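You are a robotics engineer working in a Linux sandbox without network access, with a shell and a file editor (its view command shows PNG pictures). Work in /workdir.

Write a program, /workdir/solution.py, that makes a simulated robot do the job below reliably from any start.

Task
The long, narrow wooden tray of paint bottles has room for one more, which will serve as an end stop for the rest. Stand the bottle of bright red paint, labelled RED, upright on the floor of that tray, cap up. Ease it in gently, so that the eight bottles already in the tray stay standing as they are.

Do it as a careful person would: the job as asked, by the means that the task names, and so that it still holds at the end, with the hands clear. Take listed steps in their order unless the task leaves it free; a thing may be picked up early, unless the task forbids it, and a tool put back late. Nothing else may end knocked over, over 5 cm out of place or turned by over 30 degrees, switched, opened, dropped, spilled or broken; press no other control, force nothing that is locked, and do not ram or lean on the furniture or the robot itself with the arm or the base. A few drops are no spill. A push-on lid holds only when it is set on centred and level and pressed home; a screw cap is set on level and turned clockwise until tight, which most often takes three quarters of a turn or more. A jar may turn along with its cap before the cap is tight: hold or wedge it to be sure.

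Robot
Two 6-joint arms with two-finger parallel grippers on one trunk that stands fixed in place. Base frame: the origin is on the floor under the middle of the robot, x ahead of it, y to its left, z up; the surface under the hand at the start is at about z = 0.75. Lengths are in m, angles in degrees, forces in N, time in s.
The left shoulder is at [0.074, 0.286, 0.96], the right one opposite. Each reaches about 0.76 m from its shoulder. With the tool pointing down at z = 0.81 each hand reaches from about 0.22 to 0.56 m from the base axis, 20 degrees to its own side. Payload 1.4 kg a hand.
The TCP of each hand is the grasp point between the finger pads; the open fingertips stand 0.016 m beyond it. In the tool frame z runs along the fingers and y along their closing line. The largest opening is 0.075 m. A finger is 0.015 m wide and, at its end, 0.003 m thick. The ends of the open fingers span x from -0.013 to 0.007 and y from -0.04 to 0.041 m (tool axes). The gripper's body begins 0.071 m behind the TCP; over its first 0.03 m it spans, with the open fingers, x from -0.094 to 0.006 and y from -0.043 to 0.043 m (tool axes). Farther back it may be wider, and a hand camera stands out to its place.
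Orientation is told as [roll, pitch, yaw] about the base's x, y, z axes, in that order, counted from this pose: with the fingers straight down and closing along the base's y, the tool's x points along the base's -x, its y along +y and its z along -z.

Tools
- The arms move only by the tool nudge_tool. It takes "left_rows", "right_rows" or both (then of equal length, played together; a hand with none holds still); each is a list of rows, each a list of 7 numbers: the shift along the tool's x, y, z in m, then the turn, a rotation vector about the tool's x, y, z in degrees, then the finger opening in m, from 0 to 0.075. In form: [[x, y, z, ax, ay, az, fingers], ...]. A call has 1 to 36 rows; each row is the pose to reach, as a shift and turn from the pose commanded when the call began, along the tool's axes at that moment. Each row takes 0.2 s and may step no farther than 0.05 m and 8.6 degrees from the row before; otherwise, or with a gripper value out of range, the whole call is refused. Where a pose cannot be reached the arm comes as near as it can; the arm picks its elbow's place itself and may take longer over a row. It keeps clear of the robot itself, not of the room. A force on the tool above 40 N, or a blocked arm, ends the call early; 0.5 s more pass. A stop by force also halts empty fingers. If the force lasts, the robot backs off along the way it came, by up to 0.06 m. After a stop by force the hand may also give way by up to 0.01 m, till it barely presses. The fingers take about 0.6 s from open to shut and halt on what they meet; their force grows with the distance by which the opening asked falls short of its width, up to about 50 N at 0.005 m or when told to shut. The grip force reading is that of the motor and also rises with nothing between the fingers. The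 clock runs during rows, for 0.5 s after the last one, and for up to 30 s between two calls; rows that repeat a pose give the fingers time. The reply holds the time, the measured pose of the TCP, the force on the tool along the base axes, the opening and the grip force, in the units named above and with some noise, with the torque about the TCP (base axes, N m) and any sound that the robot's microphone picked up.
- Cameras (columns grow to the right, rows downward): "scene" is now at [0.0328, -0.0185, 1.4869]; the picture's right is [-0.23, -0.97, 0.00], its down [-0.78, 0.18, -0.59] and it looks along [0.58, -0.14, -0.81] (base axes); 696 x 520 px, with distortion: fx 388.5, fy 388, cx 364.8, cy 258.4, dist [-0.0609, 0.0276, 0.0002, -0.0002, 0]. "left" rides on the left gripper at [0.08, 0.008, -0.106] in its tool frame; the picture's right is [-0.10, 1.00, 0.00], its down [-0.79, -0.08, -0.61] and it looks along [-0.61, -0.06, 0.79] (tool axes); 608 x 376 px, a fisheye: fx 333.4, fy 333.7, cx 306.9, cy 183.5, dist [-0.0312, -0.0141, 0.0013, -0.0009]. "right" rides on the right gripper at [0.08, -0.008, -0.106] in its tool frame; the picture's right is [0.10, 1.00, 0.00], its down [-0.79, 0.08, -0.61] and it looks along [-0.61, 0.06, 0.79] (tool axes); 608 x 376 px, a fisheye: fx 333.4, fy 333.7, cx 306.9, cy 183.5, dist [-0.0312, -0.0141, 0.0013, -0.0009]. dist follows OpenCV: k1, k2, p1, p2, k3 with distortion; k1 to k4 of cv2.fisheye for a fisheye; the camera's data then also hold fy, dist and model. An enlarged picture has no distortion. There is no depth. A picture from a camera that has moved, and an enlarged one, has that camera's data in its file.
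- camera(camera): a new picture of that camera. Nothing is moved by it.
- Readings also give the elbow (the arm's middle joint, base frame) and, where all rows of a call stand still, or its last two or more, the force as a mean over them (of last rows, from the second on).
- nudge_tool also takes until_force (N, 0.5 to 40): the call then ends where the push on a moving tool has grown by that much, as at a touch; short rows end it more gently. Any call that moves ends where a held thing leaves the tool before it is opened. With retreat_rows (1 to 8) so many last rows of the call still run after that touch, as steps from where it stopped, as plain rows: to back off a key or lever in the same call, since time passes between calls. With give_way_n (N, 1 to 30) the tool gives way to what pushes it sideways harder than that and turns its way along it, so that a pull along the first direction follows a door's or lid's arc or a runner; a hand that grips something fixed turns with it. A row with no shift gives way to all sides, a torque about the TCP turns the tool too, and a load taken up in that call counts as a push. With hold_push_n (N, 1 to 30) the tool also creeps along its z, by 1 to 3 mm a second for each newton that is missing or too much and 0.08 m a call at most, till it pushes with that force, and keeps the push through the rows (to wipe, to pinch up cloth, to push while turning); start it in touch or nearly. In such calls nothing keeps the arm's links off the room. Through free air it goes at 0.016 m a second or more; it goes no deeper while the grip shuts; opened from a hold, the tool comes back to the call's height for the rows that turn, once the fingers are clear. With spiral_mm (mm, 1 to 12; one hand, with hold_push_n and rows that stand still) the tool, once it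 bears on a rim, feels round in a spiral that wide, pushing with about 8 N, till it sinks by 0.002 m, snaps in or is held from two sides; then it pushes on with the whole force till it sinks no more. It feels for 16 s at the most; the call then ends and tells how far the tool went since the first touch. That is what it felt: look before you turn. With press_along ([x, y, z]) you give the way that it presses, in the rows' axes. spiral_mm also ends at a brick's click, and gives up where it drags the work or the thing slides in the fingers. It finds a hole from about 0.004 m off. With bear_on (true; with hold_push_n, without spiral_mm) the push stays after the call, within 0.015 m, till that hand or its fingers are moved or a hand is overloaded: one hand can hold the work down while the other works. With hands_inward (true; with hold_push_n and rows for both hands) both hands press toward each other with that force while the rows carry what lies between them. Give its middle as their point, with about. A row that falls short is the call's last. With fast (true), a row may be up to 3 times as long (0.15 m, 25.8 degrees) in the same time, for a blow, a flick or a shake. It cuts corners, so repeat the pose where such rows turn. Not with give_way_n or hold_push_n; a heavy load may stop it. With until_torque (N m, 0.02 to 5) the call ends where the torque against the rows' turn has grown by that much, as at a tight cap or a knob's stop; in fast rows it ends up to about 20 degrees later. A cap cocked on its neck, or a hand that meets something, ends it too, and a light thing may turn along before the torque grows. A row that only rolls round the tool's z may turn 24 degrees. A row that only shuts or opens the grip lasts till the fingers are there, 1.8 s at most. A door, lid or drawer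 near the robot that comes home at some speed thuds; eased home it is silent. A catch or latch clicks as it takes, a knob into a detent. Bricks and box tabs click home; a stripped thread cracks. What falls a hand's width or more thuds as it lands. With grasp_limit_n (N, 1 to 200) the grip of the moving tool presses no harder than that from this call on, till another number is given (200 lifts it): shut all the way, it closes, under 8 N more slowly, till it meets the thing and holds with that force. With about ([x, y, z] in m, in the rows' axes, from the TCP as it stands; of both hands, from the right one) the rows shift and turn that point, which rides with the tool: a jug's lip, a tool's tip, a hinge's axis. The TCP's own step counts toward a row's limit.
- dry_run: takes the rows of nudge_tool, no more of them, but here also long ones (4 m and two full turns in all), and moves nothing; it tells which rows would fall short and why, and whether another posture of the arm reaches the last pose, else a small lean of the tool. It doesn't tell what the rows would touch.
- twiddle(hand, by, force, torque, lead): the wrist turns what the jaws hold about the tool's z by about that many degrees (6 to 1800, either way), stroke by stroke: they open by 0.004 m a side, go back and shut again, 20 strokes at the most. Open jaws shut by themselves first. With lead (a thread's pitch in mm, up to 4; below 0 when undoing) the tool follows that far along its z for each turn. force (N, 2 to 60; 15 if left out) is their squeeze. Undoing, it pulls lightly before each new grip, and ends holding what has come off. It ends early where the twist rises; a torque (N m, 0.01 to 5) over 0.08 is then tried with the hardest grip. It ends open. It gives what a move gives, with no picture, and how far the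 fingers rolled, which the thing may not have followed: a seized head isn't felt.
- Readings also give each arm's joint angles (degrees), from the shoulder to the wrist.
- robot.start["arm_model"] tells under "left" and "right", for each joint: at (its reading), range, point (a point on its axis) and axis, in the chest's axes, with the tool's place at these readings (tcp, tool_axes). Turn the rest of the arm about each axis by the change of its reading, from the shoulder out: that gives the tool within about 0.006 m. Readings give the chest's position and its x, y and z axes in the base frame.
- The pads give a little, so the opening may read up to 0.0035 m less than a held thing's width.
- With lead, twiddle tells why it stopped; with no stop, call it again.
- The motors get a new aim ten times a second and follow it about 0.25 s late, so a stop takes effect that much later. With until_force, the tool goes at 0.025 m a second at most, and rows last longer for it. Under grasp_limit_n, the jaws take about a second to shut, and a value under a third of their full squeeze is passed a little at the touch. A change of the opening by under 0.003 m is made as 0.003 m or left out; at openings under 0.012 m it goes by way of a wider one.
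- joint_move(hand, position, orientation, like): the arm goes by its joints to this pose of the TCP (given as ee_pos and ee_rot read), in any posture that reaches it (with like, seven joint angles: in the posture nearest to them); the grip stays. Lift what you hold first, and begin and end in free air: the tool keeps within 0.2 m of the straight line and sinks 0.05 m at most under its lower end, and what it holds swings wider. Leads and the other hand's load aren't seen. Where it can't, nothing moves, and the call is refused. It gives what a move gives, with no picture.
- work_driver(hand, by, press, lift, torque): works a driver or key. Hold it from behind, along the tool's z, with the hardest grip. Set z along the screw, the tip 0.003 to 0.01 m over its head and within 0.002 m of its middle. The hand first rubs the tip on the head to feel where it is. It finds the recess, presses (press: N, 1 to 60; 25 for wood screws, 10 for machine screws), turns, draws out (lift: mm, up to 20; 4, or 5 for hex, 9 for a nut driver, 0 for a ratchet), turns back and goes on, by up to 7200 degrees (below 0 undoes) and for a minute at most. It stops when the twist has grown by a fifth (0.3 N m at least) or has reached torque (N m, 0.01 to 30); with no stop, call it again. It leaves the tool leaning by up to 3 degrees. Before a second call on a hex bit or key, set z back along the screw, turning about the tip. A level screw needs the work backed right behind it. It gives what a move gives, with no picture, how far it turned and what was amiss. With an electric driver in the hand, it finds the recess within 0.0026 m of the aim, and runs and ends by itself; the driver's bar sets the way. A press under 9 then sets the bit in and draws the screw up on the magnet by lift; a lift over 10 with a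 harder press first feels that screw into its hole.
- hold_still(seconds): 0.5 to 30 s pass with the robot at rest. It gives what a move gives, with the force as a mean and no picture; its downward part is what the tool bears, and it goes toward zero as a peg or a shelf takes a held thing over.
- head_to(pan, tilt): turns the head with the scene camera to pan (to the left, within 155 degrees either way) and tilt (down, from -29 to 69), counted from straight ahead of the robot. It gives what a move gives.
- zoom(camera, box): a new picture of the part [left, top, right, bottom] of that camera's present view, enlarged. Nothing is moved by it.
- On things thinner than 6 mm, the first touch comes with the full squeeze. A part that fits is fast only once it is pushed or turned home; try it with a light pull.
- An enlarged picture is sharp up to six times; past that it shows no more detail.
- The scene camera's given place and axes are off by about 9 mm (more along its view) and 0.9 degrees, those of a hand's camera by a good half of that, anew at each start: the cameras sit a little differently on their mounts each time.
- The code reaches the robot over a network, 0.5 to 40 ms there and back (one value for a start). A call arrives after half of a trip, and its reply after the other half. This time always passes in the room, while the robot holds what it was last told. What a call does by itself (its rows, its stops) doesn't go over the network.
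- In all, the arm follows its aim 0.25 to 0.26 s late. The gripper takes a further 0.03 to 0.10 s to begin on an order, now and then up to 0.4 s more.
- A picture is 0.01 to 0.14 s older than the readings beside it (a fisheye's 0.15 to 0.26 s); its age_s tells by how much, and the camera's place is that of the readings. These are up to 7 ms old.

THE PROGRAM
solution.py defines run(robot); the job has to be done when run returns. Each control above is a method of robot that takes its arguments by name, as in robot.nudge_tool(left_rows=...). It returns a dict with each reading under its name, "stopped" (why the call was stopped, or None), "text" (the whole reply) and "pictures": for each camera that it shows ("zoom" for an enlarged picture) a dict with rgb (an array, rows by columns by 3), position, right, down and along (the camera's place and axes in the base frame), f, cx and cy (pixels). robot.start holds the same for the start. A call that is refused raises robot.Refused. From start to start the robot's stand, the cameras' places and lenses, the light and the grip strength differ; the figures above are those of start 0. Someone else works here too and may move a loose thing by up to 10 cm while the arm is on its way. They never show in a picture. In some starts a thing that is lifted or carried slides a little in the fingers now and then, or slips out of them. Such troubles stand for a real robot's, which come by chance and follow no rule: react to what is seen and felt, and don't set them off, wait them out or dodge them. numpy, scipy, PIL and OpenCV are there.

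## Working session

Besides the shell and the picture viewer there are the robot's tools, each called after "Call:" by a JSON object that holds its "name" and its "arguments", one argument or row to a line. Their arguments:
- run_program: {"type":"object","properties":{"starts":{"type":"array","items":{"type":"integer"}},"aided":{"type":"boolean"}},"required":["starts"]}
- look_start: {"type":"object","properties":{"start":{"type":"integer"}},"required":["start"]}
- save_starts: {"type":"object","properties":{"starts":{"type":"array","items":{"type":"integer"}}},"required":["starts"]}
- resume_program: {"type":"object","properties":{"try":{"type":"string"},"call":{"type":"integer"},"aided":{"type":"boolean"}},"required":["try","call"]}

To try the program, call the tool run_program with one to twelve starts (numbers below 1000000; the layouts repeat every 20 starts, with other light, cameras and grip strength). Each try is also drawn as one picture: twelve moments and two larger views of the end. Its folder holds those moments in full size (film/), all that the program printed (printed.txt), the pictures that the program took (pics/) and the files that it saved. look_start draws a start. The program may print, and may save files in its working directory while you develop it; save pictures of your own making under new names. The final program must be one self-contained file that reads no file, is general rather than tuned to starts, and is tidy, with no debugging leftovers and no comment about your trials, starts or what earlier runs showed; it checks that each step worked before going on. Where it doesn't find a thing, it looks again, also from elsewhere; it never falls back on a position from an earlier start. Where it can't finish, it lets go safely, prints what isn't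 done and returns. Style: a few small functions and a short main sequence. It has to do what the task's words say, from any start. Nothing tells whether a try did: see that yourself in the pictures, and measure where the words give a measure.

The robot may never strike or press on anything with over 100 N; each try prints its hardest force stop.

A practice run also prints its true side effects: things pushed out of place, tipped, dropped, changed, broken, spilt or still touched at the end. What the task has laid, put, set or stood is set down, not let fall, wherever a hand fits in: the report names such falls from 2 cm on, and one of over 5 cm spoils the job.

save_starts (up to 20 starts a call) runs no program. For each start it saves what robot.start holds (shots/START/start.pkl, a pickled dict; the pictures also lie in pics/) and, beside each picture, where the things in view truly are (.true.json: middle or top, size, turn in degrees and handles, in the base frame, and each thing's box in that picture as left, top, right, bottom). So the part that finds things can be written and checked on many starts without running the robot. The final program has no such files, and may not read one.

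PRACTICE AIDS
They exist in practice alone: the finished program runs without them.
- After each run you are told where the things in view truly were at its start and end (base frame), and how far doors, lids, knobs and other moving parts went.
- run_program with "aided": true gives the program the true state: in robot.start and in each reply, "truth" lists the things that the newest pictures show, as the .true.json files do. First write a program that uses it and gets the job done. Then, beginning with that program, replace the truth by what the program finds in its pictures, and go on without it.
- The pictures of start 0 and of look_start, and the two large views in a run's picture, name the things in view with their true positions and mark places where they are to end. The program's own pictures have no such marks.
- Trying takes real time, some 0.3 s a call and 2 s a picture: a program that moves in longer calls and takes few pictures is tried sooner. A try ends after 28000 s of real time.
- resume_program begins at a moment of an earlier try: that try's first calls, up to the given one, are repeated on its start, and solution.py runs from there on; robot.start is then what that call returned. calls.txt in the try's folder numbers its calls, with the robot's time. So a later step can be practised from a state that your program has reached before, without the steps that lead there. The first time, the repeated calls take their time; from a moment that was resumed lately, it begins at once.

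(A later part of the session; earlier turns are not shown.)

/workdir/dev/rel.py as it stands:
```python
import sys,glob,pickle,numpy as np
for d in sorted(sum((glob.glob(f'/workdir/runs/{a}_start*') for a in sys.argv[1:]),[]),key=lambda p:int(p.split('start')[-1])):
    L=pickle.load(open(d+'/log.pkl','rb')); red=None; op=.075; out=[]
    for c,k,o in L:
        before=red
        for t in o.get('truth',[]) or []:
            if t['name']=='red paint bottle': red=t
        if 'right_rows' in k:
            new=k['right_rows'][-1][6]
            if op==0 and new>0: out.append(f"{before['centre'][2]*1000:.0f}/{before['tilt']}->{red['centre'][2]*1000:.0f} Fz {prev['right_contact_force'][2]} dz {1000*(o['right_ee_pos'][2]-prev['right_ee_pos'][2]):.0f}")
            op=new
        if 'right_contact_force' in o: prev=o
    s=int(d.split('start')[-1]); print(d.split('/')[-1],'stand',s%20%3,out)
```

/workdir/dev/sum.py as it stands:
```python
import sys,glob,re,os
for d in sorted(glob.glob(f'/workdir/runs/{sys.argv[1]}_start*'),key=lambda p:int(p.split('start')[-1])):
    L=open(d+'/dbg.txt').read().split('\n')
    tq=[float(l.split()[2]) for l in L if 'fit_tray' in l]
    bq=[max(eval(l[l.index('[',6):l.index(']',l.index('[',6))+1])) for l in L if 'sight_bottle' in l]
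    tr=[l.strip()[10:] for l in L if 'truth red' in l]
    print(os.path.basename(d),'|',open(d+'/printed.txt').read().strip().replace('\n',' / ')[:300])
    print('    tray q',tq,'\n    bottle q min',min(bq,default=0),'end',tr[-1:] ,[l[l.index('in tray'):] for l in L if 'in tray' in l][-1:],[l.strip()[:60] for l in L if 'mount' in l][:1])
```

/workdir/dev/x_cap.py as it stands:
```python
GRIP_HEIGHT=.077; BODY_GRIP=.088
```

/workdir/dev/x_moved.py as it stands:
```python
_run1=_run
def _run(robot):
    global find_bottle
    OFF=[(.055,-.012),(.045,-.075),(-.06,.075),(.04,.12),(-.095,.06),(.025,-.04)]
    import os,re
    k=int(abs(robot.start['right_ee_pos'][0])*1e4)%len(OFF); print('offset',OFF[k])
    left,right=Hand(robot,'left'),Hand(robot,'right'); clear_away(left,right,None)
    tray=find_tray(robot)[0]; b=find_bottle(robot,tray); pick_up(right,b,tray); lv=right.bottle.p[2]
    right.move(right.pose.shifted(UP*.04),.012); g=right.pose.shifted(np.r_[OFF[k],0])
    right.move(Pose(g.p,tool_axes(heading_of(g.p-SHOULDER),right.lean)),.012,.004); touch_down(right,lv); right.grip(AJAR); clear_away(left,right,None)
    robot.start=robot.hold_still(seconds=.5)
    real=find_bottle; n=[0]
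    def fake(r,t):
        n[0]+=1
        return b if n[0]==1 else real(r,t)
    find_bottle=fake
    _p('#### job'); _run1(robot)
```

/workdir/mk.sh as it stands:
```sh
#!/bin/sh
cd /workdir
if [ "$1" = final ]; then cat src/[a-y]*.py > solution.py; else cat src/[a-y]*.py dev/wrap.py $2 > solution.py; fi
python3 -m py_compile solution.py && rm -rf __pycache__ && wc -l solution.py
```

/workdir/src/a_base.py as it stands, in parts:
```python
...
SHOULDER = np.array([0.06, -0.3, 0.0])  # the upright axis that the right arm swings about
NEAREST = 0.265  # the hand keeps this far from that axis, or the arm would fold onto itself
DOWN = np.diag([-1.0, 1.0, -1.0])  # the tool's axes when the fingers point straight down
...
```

Call:
{"name": "run_program", "arguments": {
  "starts": [11,14,17,22,25,28],
  "aided": true
}}

```text
start 11: the program ran to its end; ended at 73 s after 83 calls; force stops 0; side effects: none; picture: runs/021_start11/film.png
truly, at the start (base frame, m): red paint bottle middle [0.476, -0.253, 0.793], turned 111.0 degrees; bottle tray top [0.53, 0.318, 0.754], turned -135.0 degrees; rubber stamp middle [0.226, -0.622, 0.913], turned -125.0 degrees; rose window painting middle [0.379, -0.353, 0.758], turned -138.0 degrees; brown paint flip lid middle [0.451, 0.239, 0.849], turned to -0.0 degrees (shut 0.0, open 150.0); short dotting tool middle [0.496, -0.455, 0.754], turned -17.0 degrees; brown paint bottle cap middle [0.451, 0.239, 0.836], turned -135.0 degrees; black paint bottle cap middle [0.48, 0.268, 0.836], turned -135.0 degrees; brown paint bottle middle [0.451, 0.239, 0.797], turned -135.0 degrees; ink pad lid middle [0.215, -0.753, 0.894], turned to -0.0 degrees (shut 0.0, open 175.0); ink pad middle [0.216, -0.753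, 0.886], turned -135.0 degrees; yellow paint flip lid middle [0.55, -0.326, 0.845], turned to -0.0 degrees (shut 0.0, open 150.0); yellow paint bottle cap middle [0.55, -0.326, 0.832], turned -178.0 degrees; card drawer middle [0.179, -0.697, 0.771], slid to 0.0 (shut 0.0, open 0.24); red paint flip lid middle [0.476, -0.253, 0.845], turned to -0.0 degrees (shut 0.0, open 150.0); black paint bottle middle [0.48, 0.268, 0.797], turned -135.0 degrees
truly, at the end (base frame, m): red paint bottle middle [0.414, 0.204, 0.797], turned 161.0 degrees; rubber stamp middle [0.226, -0.622, 0.913], turned -125.0 degrees; mount-board title card middle [0.124, -0.689, 0.881], turned -139.0 degrees; ink pad lid middle [0.215, -0.753, 0.894], turned to -0.0 degrees (shut 0.0, open 175.0); ink pad middle [0.216, -0.753, 0.886], turned -135.0 degrees; rose window painting middle [0.379, -0.353, 0.758], turned -138.0 degrees; card drawer middle [0.179, -0.697, 0.771], slid to 0.0 (shut 0.0, open 0.24); short dotting tool middle [0.496, -0.455, 0.754], turned -17.0 degrees; black paint flip lid middle [0.48, 0.268, 0.849], turned to -0.0 degrees (shut 0.0, open 150.0); brown paint flip lid middle [0.451, 0.239, 0.849], turned to -0.0 degrees (shut 0.0, open 150.0); white paint flip lid middle [0.509, 0.297, 0.849], turned to -0.0 degrees (shut 0.0, open 150.0); black paint bottle cap middle [0.48, 0.268, 0.836], turned -135.0 degrees; red paint flip lid middle [0.414, 0.204, 0.849], turned to -0.0 degrees (shut 0.0, open 150.0); brown paint bottle cap middle [0.451, 0.239, 0.836], turned -135.0 degrees; white paint bottle cap middle [0.509, 0.297, 0.836], turned -135.0 degrees; red paint bottle cap middle [0.414, 0.204, 0.836], turned 161.0 degrees
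truly, parts that move: brown paint flip lid turns from 0 (shut) to 150 (open) degrees: -0 at the start, -0 to -0 on the way, -0 at the end; ink pad lid turns from 0 (shut) to 175 (open) degrees: -0 at the start, -0 to -0 on the way, -0 at the end; yellow paint flip lid turns from 0 (shut) to 150 (open) degrees: -0 at the start, -0 to -0 on the way, -0 at the end; card drawer slides from 0 (shut) to 240 (open) mm: 0 at the start, 0 to 0 on the way, 0 at the end; red paint flip lid turns from 0 (shut) to 150 (open) degrees: -0 at the start, -0 to -0 on the way, -0 at the end; teal paint flip lid turns from 0 (shut) to 150 (open) degrees: -0 at the start, -0 to -0 on the way, -0 at the end; pink paint flip lid turns from 0 (shut) to 150 (open) degrees: -0 at the start, -0 to -0 on the way, -0 at the end; black paint flip lid turns from 0 (shut) to 150 (open) degrees: -0 at the start, -0 to -0 on the way, -0 at the end
The red bottle stands in the tray.

start 14: the program ran to its end; ended at 72 s after 80 calls; force stops 0; side effects: none; picture: runs/021_start14/film.png
truly, at the start (base frame, m): red paint bottle middle [0.476, -0.253, 0.793], turned 111.0 degrees; bottle tray top [0.53, 0.318, 0.754], turned -135.0 degrees; brown paint flip lid middle [0.451, 0.239, 0.849], turned to -0.0 degrees (shut 0.0, open 150.0); brown paint bottle cap middle [0.451, 0.239, 0.836], turned -135.0 degrees; black paint flip lid middle [0.48, 0.268, 0.849], turned to -0.0 degrees (shut 0.0, open 150.0); brown paint bottle middle [0.451, 0.239, 0.797], turned -135.0 degrees; black paint bottle cap middle [0.48, 0.268, 0.836], turned -135.0 degrees; rubber stamp middle [0.226, -0.622, 0.913], turned -125.0 degrees; black paint bottle middle [0.48, 0.268, 0.797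], turned -135.0 degrees; white paint flip lid middle [0.509, 0.297, 0.849], turned to -0.0 degrees (shut 0.0, open 150.0); white paint bottle cap middle [0.509, 0.297, 0.836], turned -135.0 degrees; white paint bottle middle [0.509, 0.297, 0.797], turned -135.0 degrees; pink paint flip lid middle [0.538, 0.326, 0.849], turned to -0.0 degrees (shut 0.0, open 150.0); pink paint bottle cap middle [0.538, 0.326, 0.836], turned -135.0 degrees; rose window painting middle [0.379, -0.353, 0.758], turned -138.0 degrees; pink paint bottle middle [0.538, 0.326, 0.797], turned -135.0 degrees
truly, at the end (base frame, m): red paint bottle middle [0.414, 0.204, 0.797], turned 158.0 degrees; rubber stamp middle [0.226, -0.622, 0.913], turned -125.0 degrees; mount-board title card middle [0.124, -0.689, 0.881], turned -139.0 degrees; ink pad lid middle [0.215, -0.753, 0.894], turned to -0.0 degrees (shut 0.0, open 175.0); ink pad middle [0.216, -0.753, 0.886], turned -135.0 degrees; rose window painting middle [0.379, -0.353, 0.758], turned -138.0 degrees; card drawer middle [0.179, -0.697, 0.771], slid to 0.0 (shut 0.0, open 0.24); brown paint flip lid middle [0.451, 0.239, 0.849], turned to -0.0 degrees (shut 0.0, open 150.0); black paint flip lid middle [0.48, 0.268, 0.849], turned to -0.0 degrees (shut 0.0, open 150.0); red paint flip lid middle [0.414, 0.204, 0.849], turned to -0.0 degrees (shut 0.0, open 150.0); white paint flip lid middle [0.509, 0.297, 0.849], turned to -0.0 degrees (shut 0.0, open 150.0); brown paint bottle cap middle [0.451, 0.239, 0.836], turned -135.0 degrees; black paint bottle cap middle [0.48, 0.268, 0.836], turned -135.0 degrees; red paint bottle cap middle [0.414, 0.204, 0.836], turned 158.0 degrees; white paint bottle cap middle [0.509, 0.297, 0.836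], turned -135.0 degrees; short dotting tool middle [0.496, -0.455, 0.754], turned -17.0 degrees
truly, parts that move: brown paint flip lid turns from 0 (shut) to 150 (open) degrees: -0 at the start, -0 to -0 on the way, -0 at the end; black paint flip lid turns from 0 (shut) to 150 (open) degrees: -0 at the start, -0 to -0 on the way, -0 at the end; white paint flip lid turns from 0 (shut) to 150 (open) degrees: -0 at the start, -0 to -0 on the way, -0 at the end; pink paint flip lid turns from 0 (shut) to 150 (open) degrees: -0 at the start, -0 to -0 on the way, -0 at the end; red paint flip lid turns from 0 (shut) to 150 (open) degrees: -0 at the start, -0 to -0 on the way, -0 at the end; ink pad lid turns from 0 (shut) to 175 (open) degrees: -0 at the start, -0 to -0 on the way, -0 at the end; card drawer slides from 0 (shut) to 240 (open) mm: 0 at the start, 0 to 0 on the way, 0 at the end; yellow paint flip lid turns from 0 (shut) to 150 (open) degrees: -0 at the start, -0 to -0 on the way, -0 at the end
The red bottle stands in the tray.

start 17: the program ran to its end; ended at 73 s after 81 calls; force stops 0; side effects: none; picture: runs/021_start17/film.png
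truly, at the start (base frame, m): red paint bottle middle [0.476, -0.253, 0.793], turned 111.0 degrees; brown paint flip lid middle [0.451, 0.239, 0.849], turned to -0.0 degrees (shut 0.0, open 150.0); brown paint bottle cap middle [0.451, 0.239, 0.836], turned -135.0 degrees; red paint flip lid middle [0.476, -0.253, 0.845], turned to -0.0 degrees (shut 0.0, open 150.0); red paint bottle cap middle [0.476, -0.253, 0.832], turned 111.0 degrees; black paint flip lid middle [0.48, 0.268, 0.849], turned to -0.0 degrees (shut 0.0, open 150.0); brown paint bottle middle [0.451, 0.239, 0.797], turned -135.0 degrees; black paint bottle cap middle [0.48, 0.268, 0.836], turned -135.0 degrees; orange-tipped pen middle [0.443, -0.243, 0.755], turned 119.0 degrees; butterfly painting middle [0.519, -0.099, 0.758], turned -135.0 degrees; black paint bottle middle [0.48, 0.268, 0.797], turned -135.0 degrees; white paint flip lid middle [0.509, 0.297, 0.849], turned to -0.0 degrees (shut 0.0, open 150.0); white paint bottle cap middle [0.509, 0.297, 0.836], turned -135.0 degrees; teal paint flip lid middle [0.571, -0.259, 0.845], turned to -0.0 degrees (shut 0.0, open 150.0); white paint bottle middle [0.509, 0.297, 0.797], turned -135.0 degrees; orange-tipped pen cap middle [0.471, -0.291, 0.755], turned 119.0 degrees
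truly, at the end (base frame, m): red paint bottle middle [0.413, 0.201, 0.797], turned 162.0 degrees; rubber stamp middle [0.226, -0.622, 0.913], turned -125.0 degrees; mount-board title card middle [0.124, -0.689, 0.881], turned -139.0 degrees; ink pad lid middle [0.215, -0.753, 0.894], turned to -0.0 degrees (shut 0.0, open 175.0); ink pad middle [0.216, -0.753, 0.886], turned -135.0 degrees; rose window painting middle [0.379, -0.353, 0.758], turned -138.0 degrees; card drawer middle [0.179, -0.697, 0.771], slid to 0.0 (shut 0.0, open 0.24); short dotting tool middle [0.496, -0.455, 0.754], turned -17.0 degrees; black paint flip lid middle [0.48, 0.268, 0.849], turned to -0.0 degrees (shut 0.0, open 150.0); brown paint flip lid middle [0.451, 0.239, 0.849], turned to -0.0 degrees (shut 0.0, open 150.0); white paint flip lid middle [0.509, 0.297, 0.849], turned to -0.0 degrees (shut 0.0, open 150.0); black paint bottle cap middle [0.48, 0.268, 0.836], turned -135.0 degrees; brown paint bottle cap middle [0.451, 0.239, 0.836], turned -135.0 degrees; red paint flip lid middle [0.413, 0.202, 0.849], turned to -0.0 degrees (shut 0.0, open 150.0); white paint bottle cap middle [0.509, 0.297, 0.836], turned -135.0 degrees; red paint bottle cap middle [0.413, 0.201, 0.836], turned 162.0 degrees
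truly, parts that move: brown paint flip lid turns from 0 (shut) to 150 (open) degrees: -0 at the start, -0 to -0 on the way, -0 at the end; red paint flip lid turns from 0 (shut) to 150 (open) degrees: -0 at the start, -0 to -0 on the way, -0 at the end; black paint flip lid turns from 0 (shut) to 150 (open) degrees: -0 at the start, -0 to -0 on the way, -0 at the end; white paint flip lid turns from 0 (shut) to 150 (open) degrees: -0 at the start, -0 to -0 on the way, -0 at the end; teal paint flip lid turns from 0 (shut) to 150 (open) degrees: -0 at the start, -0 to -0 on the way, -0 at the end; yellow paint flip lid turns from 0 (shut) to 150 (open) degrees: -0 at the start, -0 to -0 on the way, -0 at the end; ink pad lid turns from 0 (shut) to 175 (open) degrees: -0 at the start, -0 to -0 on the way, -0 at the end; card drawer slides from 0 (shut) to 240 (open) mm: 0 at the start, 0 to 0 on the way, 0 at the end
The red bottle stands in the tray.

start 22: the program ran to its end; ended at 71 s after 80 calls; force stops 0; side effects: none; picture: runs/021_start22/film.png
truly, at the start (base frame, m): red paint bottle middle [0.476, -0.253, 0.793], turned 111.0 degrees; bottle tray top [0.53, 0.318, 0.754], turned -135.0 degrees; rubber stamp middle [0.226, -0.622, 0.913], turned -125.0 degrees; brown paint flip lid middle [0.451, 0.239, 0.849], turned to -0.0 degrees (shut 0.0, open 150.0); rose window painting middle [0.379, -0.353, 0.758], turned -138.0 degrees; brown paint bottle cap middle [0.451, 0.239, 0.836], turned -135.0 degrees; black paint flip lid middle [0.48, 0.268, 0.849], turned to -0.0 degrees (shut 0.0, open 150.0); black paint bottle cap middle [0.48, 0.268, 0.836], turned -135.0 degrees; brown paint bottle middle [0.451, 0.239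, 0.797], turned -135.0 degrees; short dotting tool middle [0.496, -0.455, 0.754], turned -17.0 degrees; mount-board title card middle [0.124, -0.689, 0.881], turned -139.0 degrees; white paint flip lid middle [0.509, 0.297, 0.849], turned to -0.0 degrees (shut 0.0, open 150.0); red paint flip lid middle [0.476, -0.253, 0.845], turned to -0.0 degrees (shut 0.0, open 150.0); red paint bottle cap middle [0.476, -0.253, 0.832], turned 111.0 degrees; white paint bottle cap middle [0.509, 0.297, 0.836], turned -135.0 degrees; black paint bottle middle [0.48, 0.268, 0.797], turned -135.0 degrees
truly, at the end (base frame, m): red paint bottle middle [0.417, 0.208, 0.797], turned 165.0 degrees; rubber stamp middle [0.226, -0.622, 0.913], turned -125.0 degrees; mount-board title card middle [0.124, -0.689, 0.881], turned -139.0 degrees; ink pad lid middle [0.215, -0.753, 0.894], turned to -0.0 degrees (shut 0.0, open 175.0); ink pad middle [0.216, -0.753, 0.886], turned -135.0 degrees; rose window painting middle [0.379, -0.353, 0.758], turned -138.0 degrees; card drawer middle [0.179, -0.697, 0.771], slid to 0.0 (shut 0.0, open 0.24); brown paint flip lid middle [0.451, 0.239, 0.849], turned to -0.0 degrees (shut 0.0, open 150.0); black paint flip lid middle [0.48, 0.268, 0.849], turned to -0.0 degrees (shut 0.0, open 150.0); red paint flip lid middle [0.417, 0.208, 0.849], turned to -0.0 degrees (shut 0.0, open 150.0); brown paint bottle cap middle [0.451, 0.239, 0.836], turned -135.0 degrees; white paint flip lid middle [0.509, 0.297, 0.849], turned to -0.0 degrees (shut 0.0, open 150.0); black paint bottle cap middle [0.48, 0.268, 0.836], turned -135.0 degrees; red paint bottle cap middle [0.417, 0.208, 0.836], turned 165.0 degrees; white paint bottle cap middle [0.509,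 0.297, 0.836], turned -135.0 degrees; pink paint flip lid middle [0.538, 0.326, 0.849], turned to -0.0 degrees (shut 0.0, open 150.0)
truly, parts that move: brown paint flip lid turns from 0 (shut) to 150 (open) degrees: -0 at the start, -0 to -0 on the way, -0 at the end; black paint flip lid turns from 0 (shut) to 150 (open) degrees: -0 at the start, -0 to -0 on the way, -0 at the end; white paint flip lid turns from 0 (shut) to 150 (open) degrees: -0 at the start, -0 to -0 on the way, -0 at the end; red paint flip lid turns from 0 (shut) to 150 (open) degrees: -0 at the start, -0 to -0 on the way, -0 at the end; ink pad lid turns from 0 (shut) to 175 (open) degrees: -0 at the start, -0 to -0 on the way, -0 at the end; yellow paint flip lid turns from 0 (shut) to 150 (open) degrees: -0 at the start, -0 to -0 on the way, -0 at the end; card drawer slides from 0 (shut) to 240 (open) mm: 0 at the start, 0 to 0 on the way, 0 at the end; pink paint flip lid turns from 0 (shut) to 150 (open) degrees: -0 at the start, -0 to -0 on the way, -0 at the end
The red bottle stands in the tray.

start 25: the program ran to its end; ended at 73 s after 84 calls; force stops 0; side effects: none; picture: runs/021_start25/film.png
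truly, at the start (base frame, m): red paint bottle middle [0.476, -0.253, 0.793], turned 111.0 degrees; bottle tray top [0.53, 0.318, 0.754], turned -135.0 degrees; brown paint flip lid middle [0.451, 0.239, 0.849], turned to -0.0 degrees (shut 0.0, open 150.0); brown paint bottle cap middle [0.451, 0.239, 0.836], turned -135.0 degrees; black paint flip lid middle [0.48, 0.268, 0.849], turned to -0.0 degrees (shut 0.0, open 150.0); rubber stamp middle [0.226, -0.622, 0.913], turned -125.0 degrees; black paint bottle cap middle [0.48, 0.268, 0.836], turned -135.0 degrees; brown paint bottle middle [0.451, 0.239, 0.797], turned -135.0 degrees; white paint flip lid middle [0.509, 0.297, 0.849], turned to -0.0 degrees (shut 0.0, open 150.0); black paint bottle middle [0.48, 0.268, 0.797], turned -135.0 degrees; white paint bottle cap middle [0.509, 0.297, 0.836], turned -135.0 degrees; white paint bottle middle [0.509, 0.297, 0.797], turned -135.0 degrees; pink paint flip lid middle [0.538, 0.326, 0.849], turned to -0.0 degrees (shut 0.0, open 150.0); pink paint bottle cap middle [0.538, 0.326, 0.836], turned -135.0 degrees; rose window painting middle [0.379, -0.353, 0.758], turned -138.0 degrees; pink paint bottle middle [0.538, 0.326, 0.797], turned -135.0 degrees
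truly, at the end (base frame, m): red paint bottle middle [0.413, 0.204, 0.797], turned 157.0 degrees; rubber stamp middle [0.226, -0.622, 0.913], turned -125.0 degrees; mount-board title card middle [0.124, -0.689, 0.881], turned -139.0 degrees; ink pad lid middle [0.215, -0.753, 0.894], turned to -0.0 degrees (shut 0.0, open 175.0); ink pad middle [0.216, -0.753, 0.886], turned -135.0 degrees; rose window painting middle [0.379, -0.353, 0.758], turned -138.0 degrees; card drawer middle [0.179, -0.697, 0.771], slid to 0.0 (shut 0.0, open 0.24); black paint flip lid middle [0.48, 0.268, 0.849], turned to -0.0 degrees (shut 0.0, open 150.0); brown paint flip lid middle [0.451, 0.239, 0.849], turned to -0.0 degrees (shut 0.0, open 150.0); white paint flip lid middle [0.509, 0.297, 0.849], turned to -0.0 degrees (shut 0.0, open 150.0); red paint flip lid middle [0.413, 0.204, 0.849], turned to -0.0 degrees (shut 0.0, open 150.0); black paint bottle cap middle [0.48, 0.268, 0.836], turned -135.0 degrees; brown paint bottle cap middle [0.451, 0.239, 0.836], turned -135.0 degrees; white paint bottle cap middle [0.509, 0.297, 0.836], turned -135.0 degrees; red paint bottle cap middle [0.413, 0.204, 0.836], turned 157.0 degrees; pink paint flip lid middle [0.538, 0.326, 0.849], turned to -0.0 degrees (shut 0.0, open 150.0)
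truly, parts that move: brown paint flip lid turns from 0 (shut) to 150 (open) degrees: -0 at the start, -0 to -0 on the way, -0 at the end; black paint flip lid turns from 0 (shut) to 150 (open) degrees: -0 at the start, -0 to -0 on the way, -0 at the end; white paint flip lid turns from 0 (shut) to 150 (open) degrees: -0 at the start, -0 to -0 on the way, -0 at the end; pink paint flip lid turns from 0 (shut) to 150 (open) degrees: -0 at the start, -0 to -0 on the way, -0 at the end; ink pad lid turns from 0 (shut) to 175 (open) degrees: -0 at the start, -0 to -0 on the way, -0 at the end; red paint flip lid turns from 0 (shut) to 150 (open) degrees: -0 at the start, -0 to -0 on the way, -0 at the end; card drawer slides from 0 (shut) to 240 (open) mm: 0 at the start, 0 to 0 on the way, 0 at the end; yellow paint flip lid turns from 0 (shut) to 150 (open) degrees: -0 at the start, -0 to -0 on the way, -0 at the end
The red bottle stands in the tray.

start 28: the program ran to its end; ended at 70 s after 77 calls; force stops 0; side effects: none; picture: runs/021_start28/film.png
truly, at the start (base frame, m): red paint bottle middle [0.476, -0.253, 0.793], turned 111.0 degrees; bottle tray top [0.53, 0.318, 0.754], turned -135.0 degrees; rubber stamp middle [0.226, -0.622, 0.913], turned -125.0 degrees; brown paint flip lid middle [0.451, 0.239, 0.849], turned to -0.0 degrees (shut 0.0, open 150.0); brown paint bottle cap middle [0.451, 0.239, 0.836], turned -135.0 degrees; black paint flip lid middle [0.48, 0.268, 0.849], turned to -0.0 degrees (shut 0.0, open 150.0); black paint bottle cap middle [0.48, 0.268, 0.836], turned -135.0 degrees; brown paint bottle middle [0.451, 0.239, 0.797], turned -135.0 degrees; rose window painting middle [0.379, -0.353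, 0.758], turned -138.0 degrees; mount-board title card middle [0.124, -0.689, 0.881], turned -139.0 degrees; white paint flip lid middle [0.509, 0.297, 0.849], turned to -0.0 degrees (shut 0.0, open 150.0); black paint bottle middle [0.48, 0.268, 0.797], turned -135.0 degrees; white paint bottle cap middle [0.509, 0.297, 0.836], turned -135.0 degrees; ink pad lid middle [0.215, -0.753, 0.894], turned to -0.0 degrees (shut 0.0, open 175.0); ink pad middle [0.216, -0.753, 0.886], turned -135.0 degrees; short dotting tool middle [0.496, -0.455, 0.754], turned -17.0 degrees
truly, at the end (base frame, m): red paint bottle middle [0.413, 0.203, 0.797], turned 156.0 degrees; rubber stamp middle [0.226, -0.622, 0.913], turned -125.0 degrees; mount-board title card middle [0.124, -0.689, 0.881], turned -139.0 degrees; ink pad lid middle [0.215, -0.753, 0.894], turned to -0.0 degrees (shut 0.0, open 175.0); ink pad middle [0.216, -0.753, 0.886], turned -135.0 degrees; card drawer middle [0.179, -0.697, 0.771], slid to 0.0 (shut 0.0, open 0.24); rose window painting middle [0.379, -0.353, 0.758], turned -138.0 degrees; black paint flip lid middle [0.48, 0.268, 0.849], turned to -0.0 degrees (shut 0.0, open 150.0); brown paint flip lid middle [0.451, 0.239, 0.849], turned to -0.0 degrees (shut 0.0, open 150.0); short dotting tool middle [0.496, -0.455, 0.754], turned -17.0 degrees; white paint flip lid middle [0.509, 0.297, 0.849], turned to -0.0 degrees (shut 0.0, open 150.0); black paint bottle cap middle [0.48, 0.268, 0.836], turned -135.0 degrees; brown paint bottle cap middle [0.451, 0.239, 0.836], turned -135.0 degrees; red paint flip lid middle [0.413, 0.203, 0.849], turned to -0.0 degrees (shut 0.0, open 150.0); white paint bottle cap middle [0.509, 0.297, 0.836], turned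 -135.0 degrees; red paint bottle cap middle [0.413, 0.203, 0.836], turned 156.0 degrees
truly, parts that move: brown paint flip lid turns from 0 (shut) to 150 (open) degrees: -0 at the start, -0 to -0 on the way, -0 at the end; black paint flip lid turns from 0 (shut) to 150 (open) degrees: -0 at the start, -0 to -0 on the way, -0 at the end; white paint flip lid turns from 0 (shut) to 150 (open) degrees: -0 at the start, -0 to -0 on the way, -0 at the end; ink pad lid turns from 0 (shut) to 175 (open) degrees: -0 at the start, -0 to -0 on the way, -0 at the end; red paint flip lid turns from 0 (shut) to 150 (open) degrees: -0 at the start, -0 to -0 on the way, -0 at the end; card drawer slides from 0 (shut) to 240 (open) mm: 0 at the start, 0 to 0 on the way, 0 at the end; yellow paint flip lid turns from 0 (shut) to 150 (open) degrees: -0 at the start, -0 to -0 on the way, -0 at the end; pink paint flip lid turns from 0 (shut) to 150 (open) degrees: -0 at the start, -0 to -0 on the way, -0 at the end
The red bottle stands in the tray.
```

```bash
cd /workdir; python3 dev/sum.py 021; python3 dev/marg.py 021; python3 dev/rel.py 021
```

```text
021_start11 | The red bottle stands in the tray.
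    tray q [0.64, 0.18, 0.56, 0.56, 0.57, 0.57, 0.53, 0.57, 0.56, 0.49, 0.48, 0.52, 0.49, 0.49, 0.49, 0.67] 
    bottle q min 0.44 end ['[0.414, 0.204, 0.797] 0'] ['in tray [43.6  0.6  4.8]'] ['mount [-2.6  1.8 -0.1] [ 0.3 -0.  -0.2]']
021_start14 | The red bottle stands in the tray.
    tray q [0.65, 0.16, 0.58, 0.56, 0.55, 0.52, 0.55, 0.58, 0.52, 0.46, 0.48, 0.48, 0.42, 0.67] 
    bottle q min 0.47 end ['[0.414, 0.204, 0.797] 0'] ['in tray [47.9  1.1  4.6]'] ['mount [ 6.9  2.2 -8.7] [-0.3  0.2  0.1]']
021_start17 | The red bottle stands in the tray.
    tray q [0.63, 0.16, 0.5, 0.58, 0.56, 0.56, 0.55, 0.56, 0.57, 0.45, 0.47, 0.45, 0.46, 0.46, 0.44, 0.65] 
    bottle q min 0.45 end ['[0.413, 0.201, 0.797] 0'] ['in tray [41.9 -1.2  4. ]'] ['mount [ 5.7 -7.4 -5.3] [ 0.2  0.1 -0.2]']
021_start22 | The red bottle stands in the tray.
    tray q [0.63, 0.17, 0.6, 0.59, 0.58, 0.6, 0.56, 0.61, 0.45, 0.44, 0.44, 0.42, 0.42, 0.65] 
    bottle q min 0.51 end ['[0.417, 0.208, 0.797] 0'] ['in tray [49.8  0.5  3.3]'] ['mount [-1.8  0.2  5.5] [-0.   0.2 -0. ]']
021_start25 | The red bottle stands in the tray.
    tray q [0.64, 0.17, 0.6, 0.6, 0.59, 0.55, 0.55, 0.58, 0.45, 0.42, 0.49, 0.48, 0.41, 0.37, 0.66] 
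    bottle q min 0.41 end ['[0.413, 0.204, 0.797] 0'] ['in tray [48.   1.2  4.9]'] ['mount [ 0.3  2.3 -0.4] [-0.2  0.1  0. ]']
021_start28 | The red bottle stands in the tray.
    tray q [0.66, 0.17, 0.59, 0.56, 0.56, 0.54, 0.53, 0.61, 0.48, 0.48, 0.43, 0.33, 0.67] 
    bottle q min 0.48 end ['[0.413, 0.203, 0.797] 0'] ['in tray [46.3  0.6  4.6]'] ['mount [0.7 3.  2.3] [ 0.3 -0.1 -0.2]']
021_start11 carry z 26 43 cross z [39. 39.] desc x [42. 47.] y [1. 2.] tilt 4 {'orange-tipped pen': 5}
021_start14 carry z 27 43 cross z [37. 37.] desc x [40. 45.] y [0. 1.] tilt 1 {}
021_start17 carry z 28 43 cross z [39. 39.] desc x [38. 42.] y [-1.  0.] tilt 2 {'orange-tipped pen': 2}
021_start22 carry z 27 42 cross z [37. 37. 38. 38.] desc x [45. 50.] y [1. 4.] tilt 4 {'orange-tipped pen': 3}
021_start25 carry z 27 41 cross z [38. 38.] desc x [40. 44.] y [1. 2.] tilt 2 {'orange-tipped pen': 3}
021_start28 carry z 28 41 cross z [37. 37. 37. 37.] desc x [40. 43.] y [0. 1.] tilt 2 {'orange-tipped pen': 2}
021_start11 stand 2 ['797/1->797 Fz 3.3 dz -3']
021_start14 stand 2 ['797/1->797 Fz 2.1 dz -0']
021_start17 stand 2 ['797/0->797 Fz 1.5 dz -3']
021_start22 stand 2 ['797/1->797 Fz 3.4 dz -7']
021_start25 stand 2 ['797/1->797 Fz 2.1 dz -4']
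021_start28 stand 2 ['797/1->797 Fz 2.2 dz -0']
```

Call:
{"name": "resume_program", "arguments": {
  "try": "016_start102",
  "call": 88,
  "aided": true
}}

```text
start 102: the program ran to its end; ended at 128 s after 55 calls; force stops 0; side effects: none; picture: runs/022_start102/film.png
truly, at the start (base frame, m): red paint bottle middle [0.476, -0.253, 0.793], turned 111.0 degrees; bottle tray top [0.53, 0.318, 0.754], turned -135.0 degrees; rubber stamp middle [0.226, -0.622, 0.913], turned -125.0 degrees; brown paint flip lid middle [0.451, 0.239, 0.849], turned to -0.0 degrees (shut 0.0, open 150.0); brown paint bottle cap middle [0.451, 0.239, 0.836], turned -135.0 degrees; short dotting tool middle [0.496, -0.455, 0.754], turned -17.0 degrees; rose window painting middle [0.379, -0.353, 0.758], turned -138.0 degrees; black paint flip lid middle [0.48, 0.268, 0.849], turned to -0.0 degrees (shut 0.0, open 150.0); brown paint bottle middle [0.451, 0.239, 0.797], turned -135.0 degrees; black paint bottle cap middle [0.48, 0.268, 0.836], turned -135.0 degrees; black paint bottle middle [0.48, 0.268, 0.797], turned -135.0 degrees; white paint flip lid middle [0.509, 0.297, 0.849], turned to -0.0 degrees (shut 0.0, open 150.0); ink pad middle [0.216, -0.753, 0.886], turned -135.0 degrees; white paint bottle cap middle [0.509, 0.297, 0.836], turned -135.0 degrees; yellow paint flip lid middle [0.55, -0.326, 0.845], turned to -0.0 degrees (shut 0.0, open 150.0); yellow paint bottle cap middle [0.55, -0.326, 0.832], turned -178.0 degrees
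truly, at the end (base frame, m): red paint bottle middle [0.417, 0.202, 0.797], turned 163.0 degrees; bottle tray top [0.53, 0.318, 0.754], turned -135.0 degrees; rubber stamp middle [0.226, -0.622, 0.913], turned -125.0 degrees; mount-board title card middle [0.124, -0.689, 0.881], turned -139.0 degrees; ink pad lid middle [0.215, -0.753, 0.894], turned to -0.0 degrees (shut 0.0, open 175.0); ink pad middle [0.216, -0.753, 0.886], turned -135.0 degrees; rose window painting middle [0.379, -0.353, 0.758], turned -138.0 degrees; card drawer middle [0.179, -0.697, 0.771], slid to 0.0 (shut 0.0, open 0.24); brown paint flip lid middle [0.451, 0.239, 0.849], turned to -0.0 degrees (shut 0.0, open 150.0); black paint flip lid middle [0.48, 0.268, 0.849], turned to -0.0 degrees (shut 0.0, open 150.0); brown paint bottle cap middle [0.451, 0.239, 0.836], turned -135.0 degrees; white paint flip lid middle [0.509, 0.297, 0.849], turned to -0.0 degrees (shut 0.0, open 150.0); black paint bottle cap middle [0.48, 0.268, 0.836], turned -135.0 degrees; red paint flip lid middle [0.417, 0.203, 0.849], turned to -0.0 degrees (shut 0.0, open 150.0); white paint bottle cap middle [0.509, 0.297, 0.836], turned -135.0 degrees; red paint bottle cap middle [0.417, 0.202, 0.836], turned 163.0 degrees
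truly, parts that move: brown paint flip lid turns from 0 (shut) to 150 (open) degrees: -0 at the start, -0 to -0 on the way, -0 at the end; black paint flip lid turns from 0 (shut) to 150 (open) degrees: -0 at the start, -0 to -0 on the way, -0 at the end; white paint flip lid turns from 0 (shut) to 150 (open) degrees: -0 at the start, -0 to -0 on the way, -0 at the end; yellow paint flip lid turns from 0 (shut) to 150 (open) degrees: -0 at the start, -0 to -0 on the way, -0 at the end; ink pad lid turns from 0 (shut) to 175 (open) degrees: -0 at the start, -0 to -0 on the way, -0 at the end; card drawer slides from 0 (shut) to 240 (open) mm: 0 at the start, 0 to 0 on the way, 0 at the end; pink paint flip lid turns from 0 (shut) to 150 (open) degrees: -0 at the start, -0 to -0 on the way, -0 at the end; purple paint flip lid turns from 0 (shut) to 150 (open) degrees: -0 at the start, -0 to -0 on the way, -0 at the end
The red bottle stands in the tray.
```

```bash
cd /workdir; python3 dev/sum.py 022; ./mk.sh dev dev/x_cap.py
```

```text
022_start102 | The red bottle stands in the tray.
    tray q [0.64, 0.17, 0.57, 0.59, 0.55, 0.44, 0.42, 0.44, 0.38, 0.42, 0.39, 0.67] 
    bottle q min 0.45 end ['[0.417, 0.202, 0.797] 0'] ['in tray [45.2 -3.   3.7]'] ['mount [ 3.2  2.6 -6.6] [-0.5 -0.   0.2]']
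858 solution.py
```

Call:
{"name": "run_program", "arguments": {
  "starts": [102,42],
  "aided": true
}}

```text
start 102: the program ran to its end; ended at 74 s after 82 calls; force stops 0; side effects: none; picture: runs/023_start102/film.png
truly, at the start (base frame, m): red paint bottle middle [0.476, -0.253, 0.793], turned 111.0 degrees; bottle tray top [0.53, 0.318, 0.754], turned -135.0 degrees; rubber stamp middle [0.226, -0.622, 0.913], turned -125.0 degrees; brown paint flip lid middle [0.451, 0.239, 0.849], turned to -0.0 degrees (shut 0.0, open 150.0); brown paint bottle cap middle [0.451, 0.239, 0.836], turned -135.0 degrees; short dotting tool middle [0.496, -0.455, 0.754], turned -17.0 degrees; rose window painting middle [0.379, -0.353, 0.758], turned -138.0 degrees; black paint flip lid middle [0.48, 0.268, 0.849], turned to -0.0 degrees (shut 0.0, open 150.0); brown paint bottle middle [0.451, 0.239, 0.797], turned -135.0 degrees; black paint bottle cap middle [0.48, 0.268, 0.836], turned -135.0 degrees; black paint bottle middle [0.48, 0.268, 0.797], turned -135.0 degrees; white paint flip lid middle [0.509, 0.297, 0.849], turned to -0.0 degrees (shut 0.0, open 150.0); ink pad middle [0.216, -0.753, 0.886], turned -135.0 degrees; white paint bottle cap middle [0.509, 0.297, 0.836], turned -135.0 degrees; yellow paint flip lid middle [0.55, -0.326, 0.845], turned to -0.0 degrees (shut 0.0, open 150.0); yellow paint bottle cap middle [0.55, -0.326, 0.832], turned -178.0 degrees
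truly, at the end (base frame, m): red paint bottle middle [0.409, 0.204, 0.797], turned 167.0 degrees; rubber stamp middle [0.226, -0.622, 0.913], turned -125.0 degrees; mount-board title card middle [0.124, -0.689, 0.881], turned -139.0 degrees; ink pad lid middle [0.215, -0.753, 0.894], turned to -0.0 degrees (shut 0.0, open 175.0); ink pad middle [0.216, -0.753, 0.886], turned -135.0 degrees; rose window painting middle [0.379, -0.353, 0.758], turned -138.0 degrees; card drawer middle [0.179, -0.697, 0.771], slid to 0.0 (shut 0.0, open 0.24); brown paint flip lid middle [0.451, 0.239, 0.849], turned to -0.0 degrees (shut 0.0, open 150.0); black paint flip lid middle [0.48, 0.268, 0.849], turned to -0.0 degrees (shut 0.0, open 150.0); red paint flip lid middle [0.409, 0.204, 0.849], turned to 0.0 degrees (shut 0.0, open 150.0); brown paint bottle cap middle [0.451, 0.239, 0.836], turned -135.0 degrees; white paint flip lid middle [0.509, 0.297, 0.849], turned to -0.0 degrees (shut 0.0, open 150.0); black paint bottle cap middle [0.48, 0.268, 0.836], turned -135.0 degrees; red paint bottle cap middle [0.409, 0.204, 0.836], turned 167.0 degrees; white paint bottle cap middle [0.509, 0.297, 0.836], turned -135.0 degrees; pink paint flip lid middle [0.538, 0.326, 0.849], turned to -0.0 degrees (shut 0.0, open 150.0)
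truly, parts that move: brown paint flip lid turns from 0 (shut) to 150 (open) degrees: -0 at the start, -0 to -0 on the way, -0 at the end; black paint flip lid turns from 0 (shut) to 150 (open) degrees: -0 at the start, -0 to -0 on the way, -0 at the end; white paint flip lid turns from 0 (shut) to 150 (open) degrees: -0 at the start, -0 to -0 on the way, -0 at the end; yellow paint flip lid turns from 0 (shut) to 150 (open) degrees: -0 at the start, -0 to -0 on the way, -0 at the end; card drawer slides from 0 (shut) to 240 (open) mm: 0 at the start, 0 to 0 on the way, 0 at the end; red paint flip lid turns from 0 (shut) to 150 (open) degrees: -0 at the start, -0 to -0 on the way, 0 at the end; pink paint flip lid turns from 0 (shut) to 150 (open) degrees: -0 at the start, -0 to -0 on the way, -0 at the end; teal paint flip lid turns from 0 (shut) to 150 (open) degrees: -0 at the start, -0 to -0 on the way, -0 at the end
The red bottle stands in the tray.

start 42: the program ran to its end; ended at 77 s after 82 calls; force stops 0; side effects: none; picture: runs/023_start42/film.png
truly, at the start (base frame, m): red paint bottle middle [0.476, -0.253, 0.793], turned 111.0 degrees; bottle tray top [0.53, 0.318, 0.754], turned -135.0 degrees; brown paint flip lid middle [0.451, 0.239, 0.849], turned to -0.0 degrees (shut 0.0, open 150.0); brown paint bottle cap middle [0.451, 0.239, 0.836], turned -135.0 degrees; black paint flip lid middle [0.48, 0.268, 0.849], turned to -0.0 degrees (shut 0.0, open 150.0); black paint bottle cap middle [0.48, 0.268, 0.836], turned -135.0 degrees; brown paint bottle middle [0.451, 0.239, 0.797], turned -135.0 degrees; black paint bottle middle [0.48, 0.268, 0.797], turned -135.0 degrees; white paint flip lid middle [0.509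, 0.297, 0.849], turned to -0.0 degrees (shut 0.0, open 150.0); rubber stamp middle [0.226, -0.622, 0.913], turned -125.0 degrees; white paint bottle cap middle [0.509, 0.297, 0.836], turned -135.0 degrees; white paint bottle middle [0.509, 0.297, 0.797], turned -135.0 degrees; pink paint flip lid middle [0.538, 0.326, 0.849], turned to -0.0 degrees (shut 0.0, open 150.0); pink paint bottle cap middle [0.538, 0.326, 0.836], turned -135.0 degrees; pink paint bottle middle [0.538, 0.326, 0.797], turned -135.0 degrees; bottle tray middle [0.53, 0.318, 0.763], turned -135.0 degrees
truly, at the end (base frame, m): red paint bottle middle [0.417, 0.206, 0.797], turned 159.0 degrees; rubber stamp middle [0.226, -0.622, 0.913], turned -125.0 degrees; mount-board title card middle [0.124, -0.689, 0.881], turned -139.0 degrees; ink pad lid middle [0.215, -0.753, 0.894], turned to -0.0 degrees (shut 0.0, open 175.0); ink pad middle [0.216, -0.753, 0.886], turned -135.0 degrees; rose window painting middle [0.379, -0.353, 0.758], turned -138.0 degrees; card drawer middle [0.179, -0.697, 0.771], slid to 0.0 (shut 0.0, open 0.24); brown paint flip lid middle [0.451, 0.239, 0.849], turned to -0.0 degrees (shut 0.0, open 150.0); black paint flip lid middle [0.48, 0.268, 0.849], turned to -0.0 degrees (shut 0.0, open 150.0); red paint flip lid middle [0.417, 0.206, 0.849], turned to -0.0 degrees (shut 0.0, open 150.0); brown paint bottle cap middle [0.451, 0.239, 0.836], turned -135.0 degrees; white paint flip lid middle [0.509, 0.297, 0.849], turned to -0.0 degrees (shut 0.0, open 150.0); black paint bottle cap middle [0.48, 0.268, 0.836], turned -135.0 degrees; red paint bottle cap middle [0.417, 0.206, 0.836], turned 159.0 degrees; white paint bottle cap middle [0.509, 0.297, 0.836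], turned -135.0 degrees; pink paint flip lid middle [0.538, 0.326, 0.849], turned to -0.0 degrees (shut 0.0, open 150.0)
truly, parts that move: brown paint flip lid turns from 0 (shut) to 150 (open) degrees: -0 at the start, -0 to -0 on the way, -0 at the end; black paint flip lid turns from 0 (shut) to 150 (open) degrees: -0 at the start, -0 to -0 on the way, -0 at the end; white paint flip lid turns from 0 (shut) to 150 (open) degrees: -0 at the start, -0 to -0 on the way, -0 at the end; pink paint flip lid turns from 0 (shut) to 150 (open) degrees: -0 at the start, -0 to -0 on the way, -0 at the end; red paint flip lid turns from 0 (shut) to 150 (open) degrees: -0 at the start, -0 to -0 on the way, -0 at the end; ink pad lid turns from 0 (shut) to 175 (open) degrees: -0 at the start, -0 to -0 on the way, -0 at the end; yellow paint flip lid turns from 0 (shut) to 150 (open) degrees: -0 at the start, -0 to -0 on the way, -0 at the end; card drawer slides from 0 (shut) to 240 (open) mm: 0 at the start, 0 to 0 on the way, 0 at the end
The red bottle stands in the tray.
```

```bash
cd /workdir; python3 dev/sum.py 023; python3 dev/marg.py 023; python3 dev/rel.py 023
```

```text
023_start42 | The red bottle stands in the tray.
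    tray q [0.66, 0.18, 0.53, 0.54, 0.55, 0.54, 0.56, 0.57, 0.61, 0.41, 0.43, 0.42, 0.46, 0.43, 0.45, 0.65] 
    bottle q min 0.58 end ['[0.417, 0.206, 0.797] 0'] ['in tray [53.4  0.5  5.3]'] ['mount [-1.6  1.   5.2] [-0.   0.1  0. ]']
023_start102 | The red bottle stands in the tray.
    tray q [0.64, 0.16, 0.56, 0.58, 0.56, 0.58, 0.6, 0.64, 0.47, 0.48, 0.5, 0.48, 0.49, 0.65] 
    bottle q min 0.59 end ['[0.409, 0.204, 0.797] 0'] ['in tray [40.8  3.3  3.7]'] ['mount [ 2.7  2.6 -6.8] [-0.5  0.1  0.2]']
023_start42 carry z 27 45 cross z [39. 39.] desc x [43. 48.] y [0. 1.] tilt 2 {'orange-tipped pen': 3}
023_start102 carry z 28 46 cross z [38. 38.] desc x [38. 41.] y [4. 5.] tilt 4 {'orange-tipped pen': 2}
023_start42 stand 2 ['797/1->797 Fz 3.2 dz -3']
023_start102 stand 2 ['797/0->797 Fz 2.3 dz 0']
```

```bash
cd /workdir; sed -i 's/^NEAREST = 0.265 /NEAREST = 0.28 /' src/a_base.py; sed "s/^    k=int.*$/    k=4/" dev/x_moved.py > dev/x_near.py; ./mk.sh dev dev/x_near.py
```

```text
874 solution.py
```

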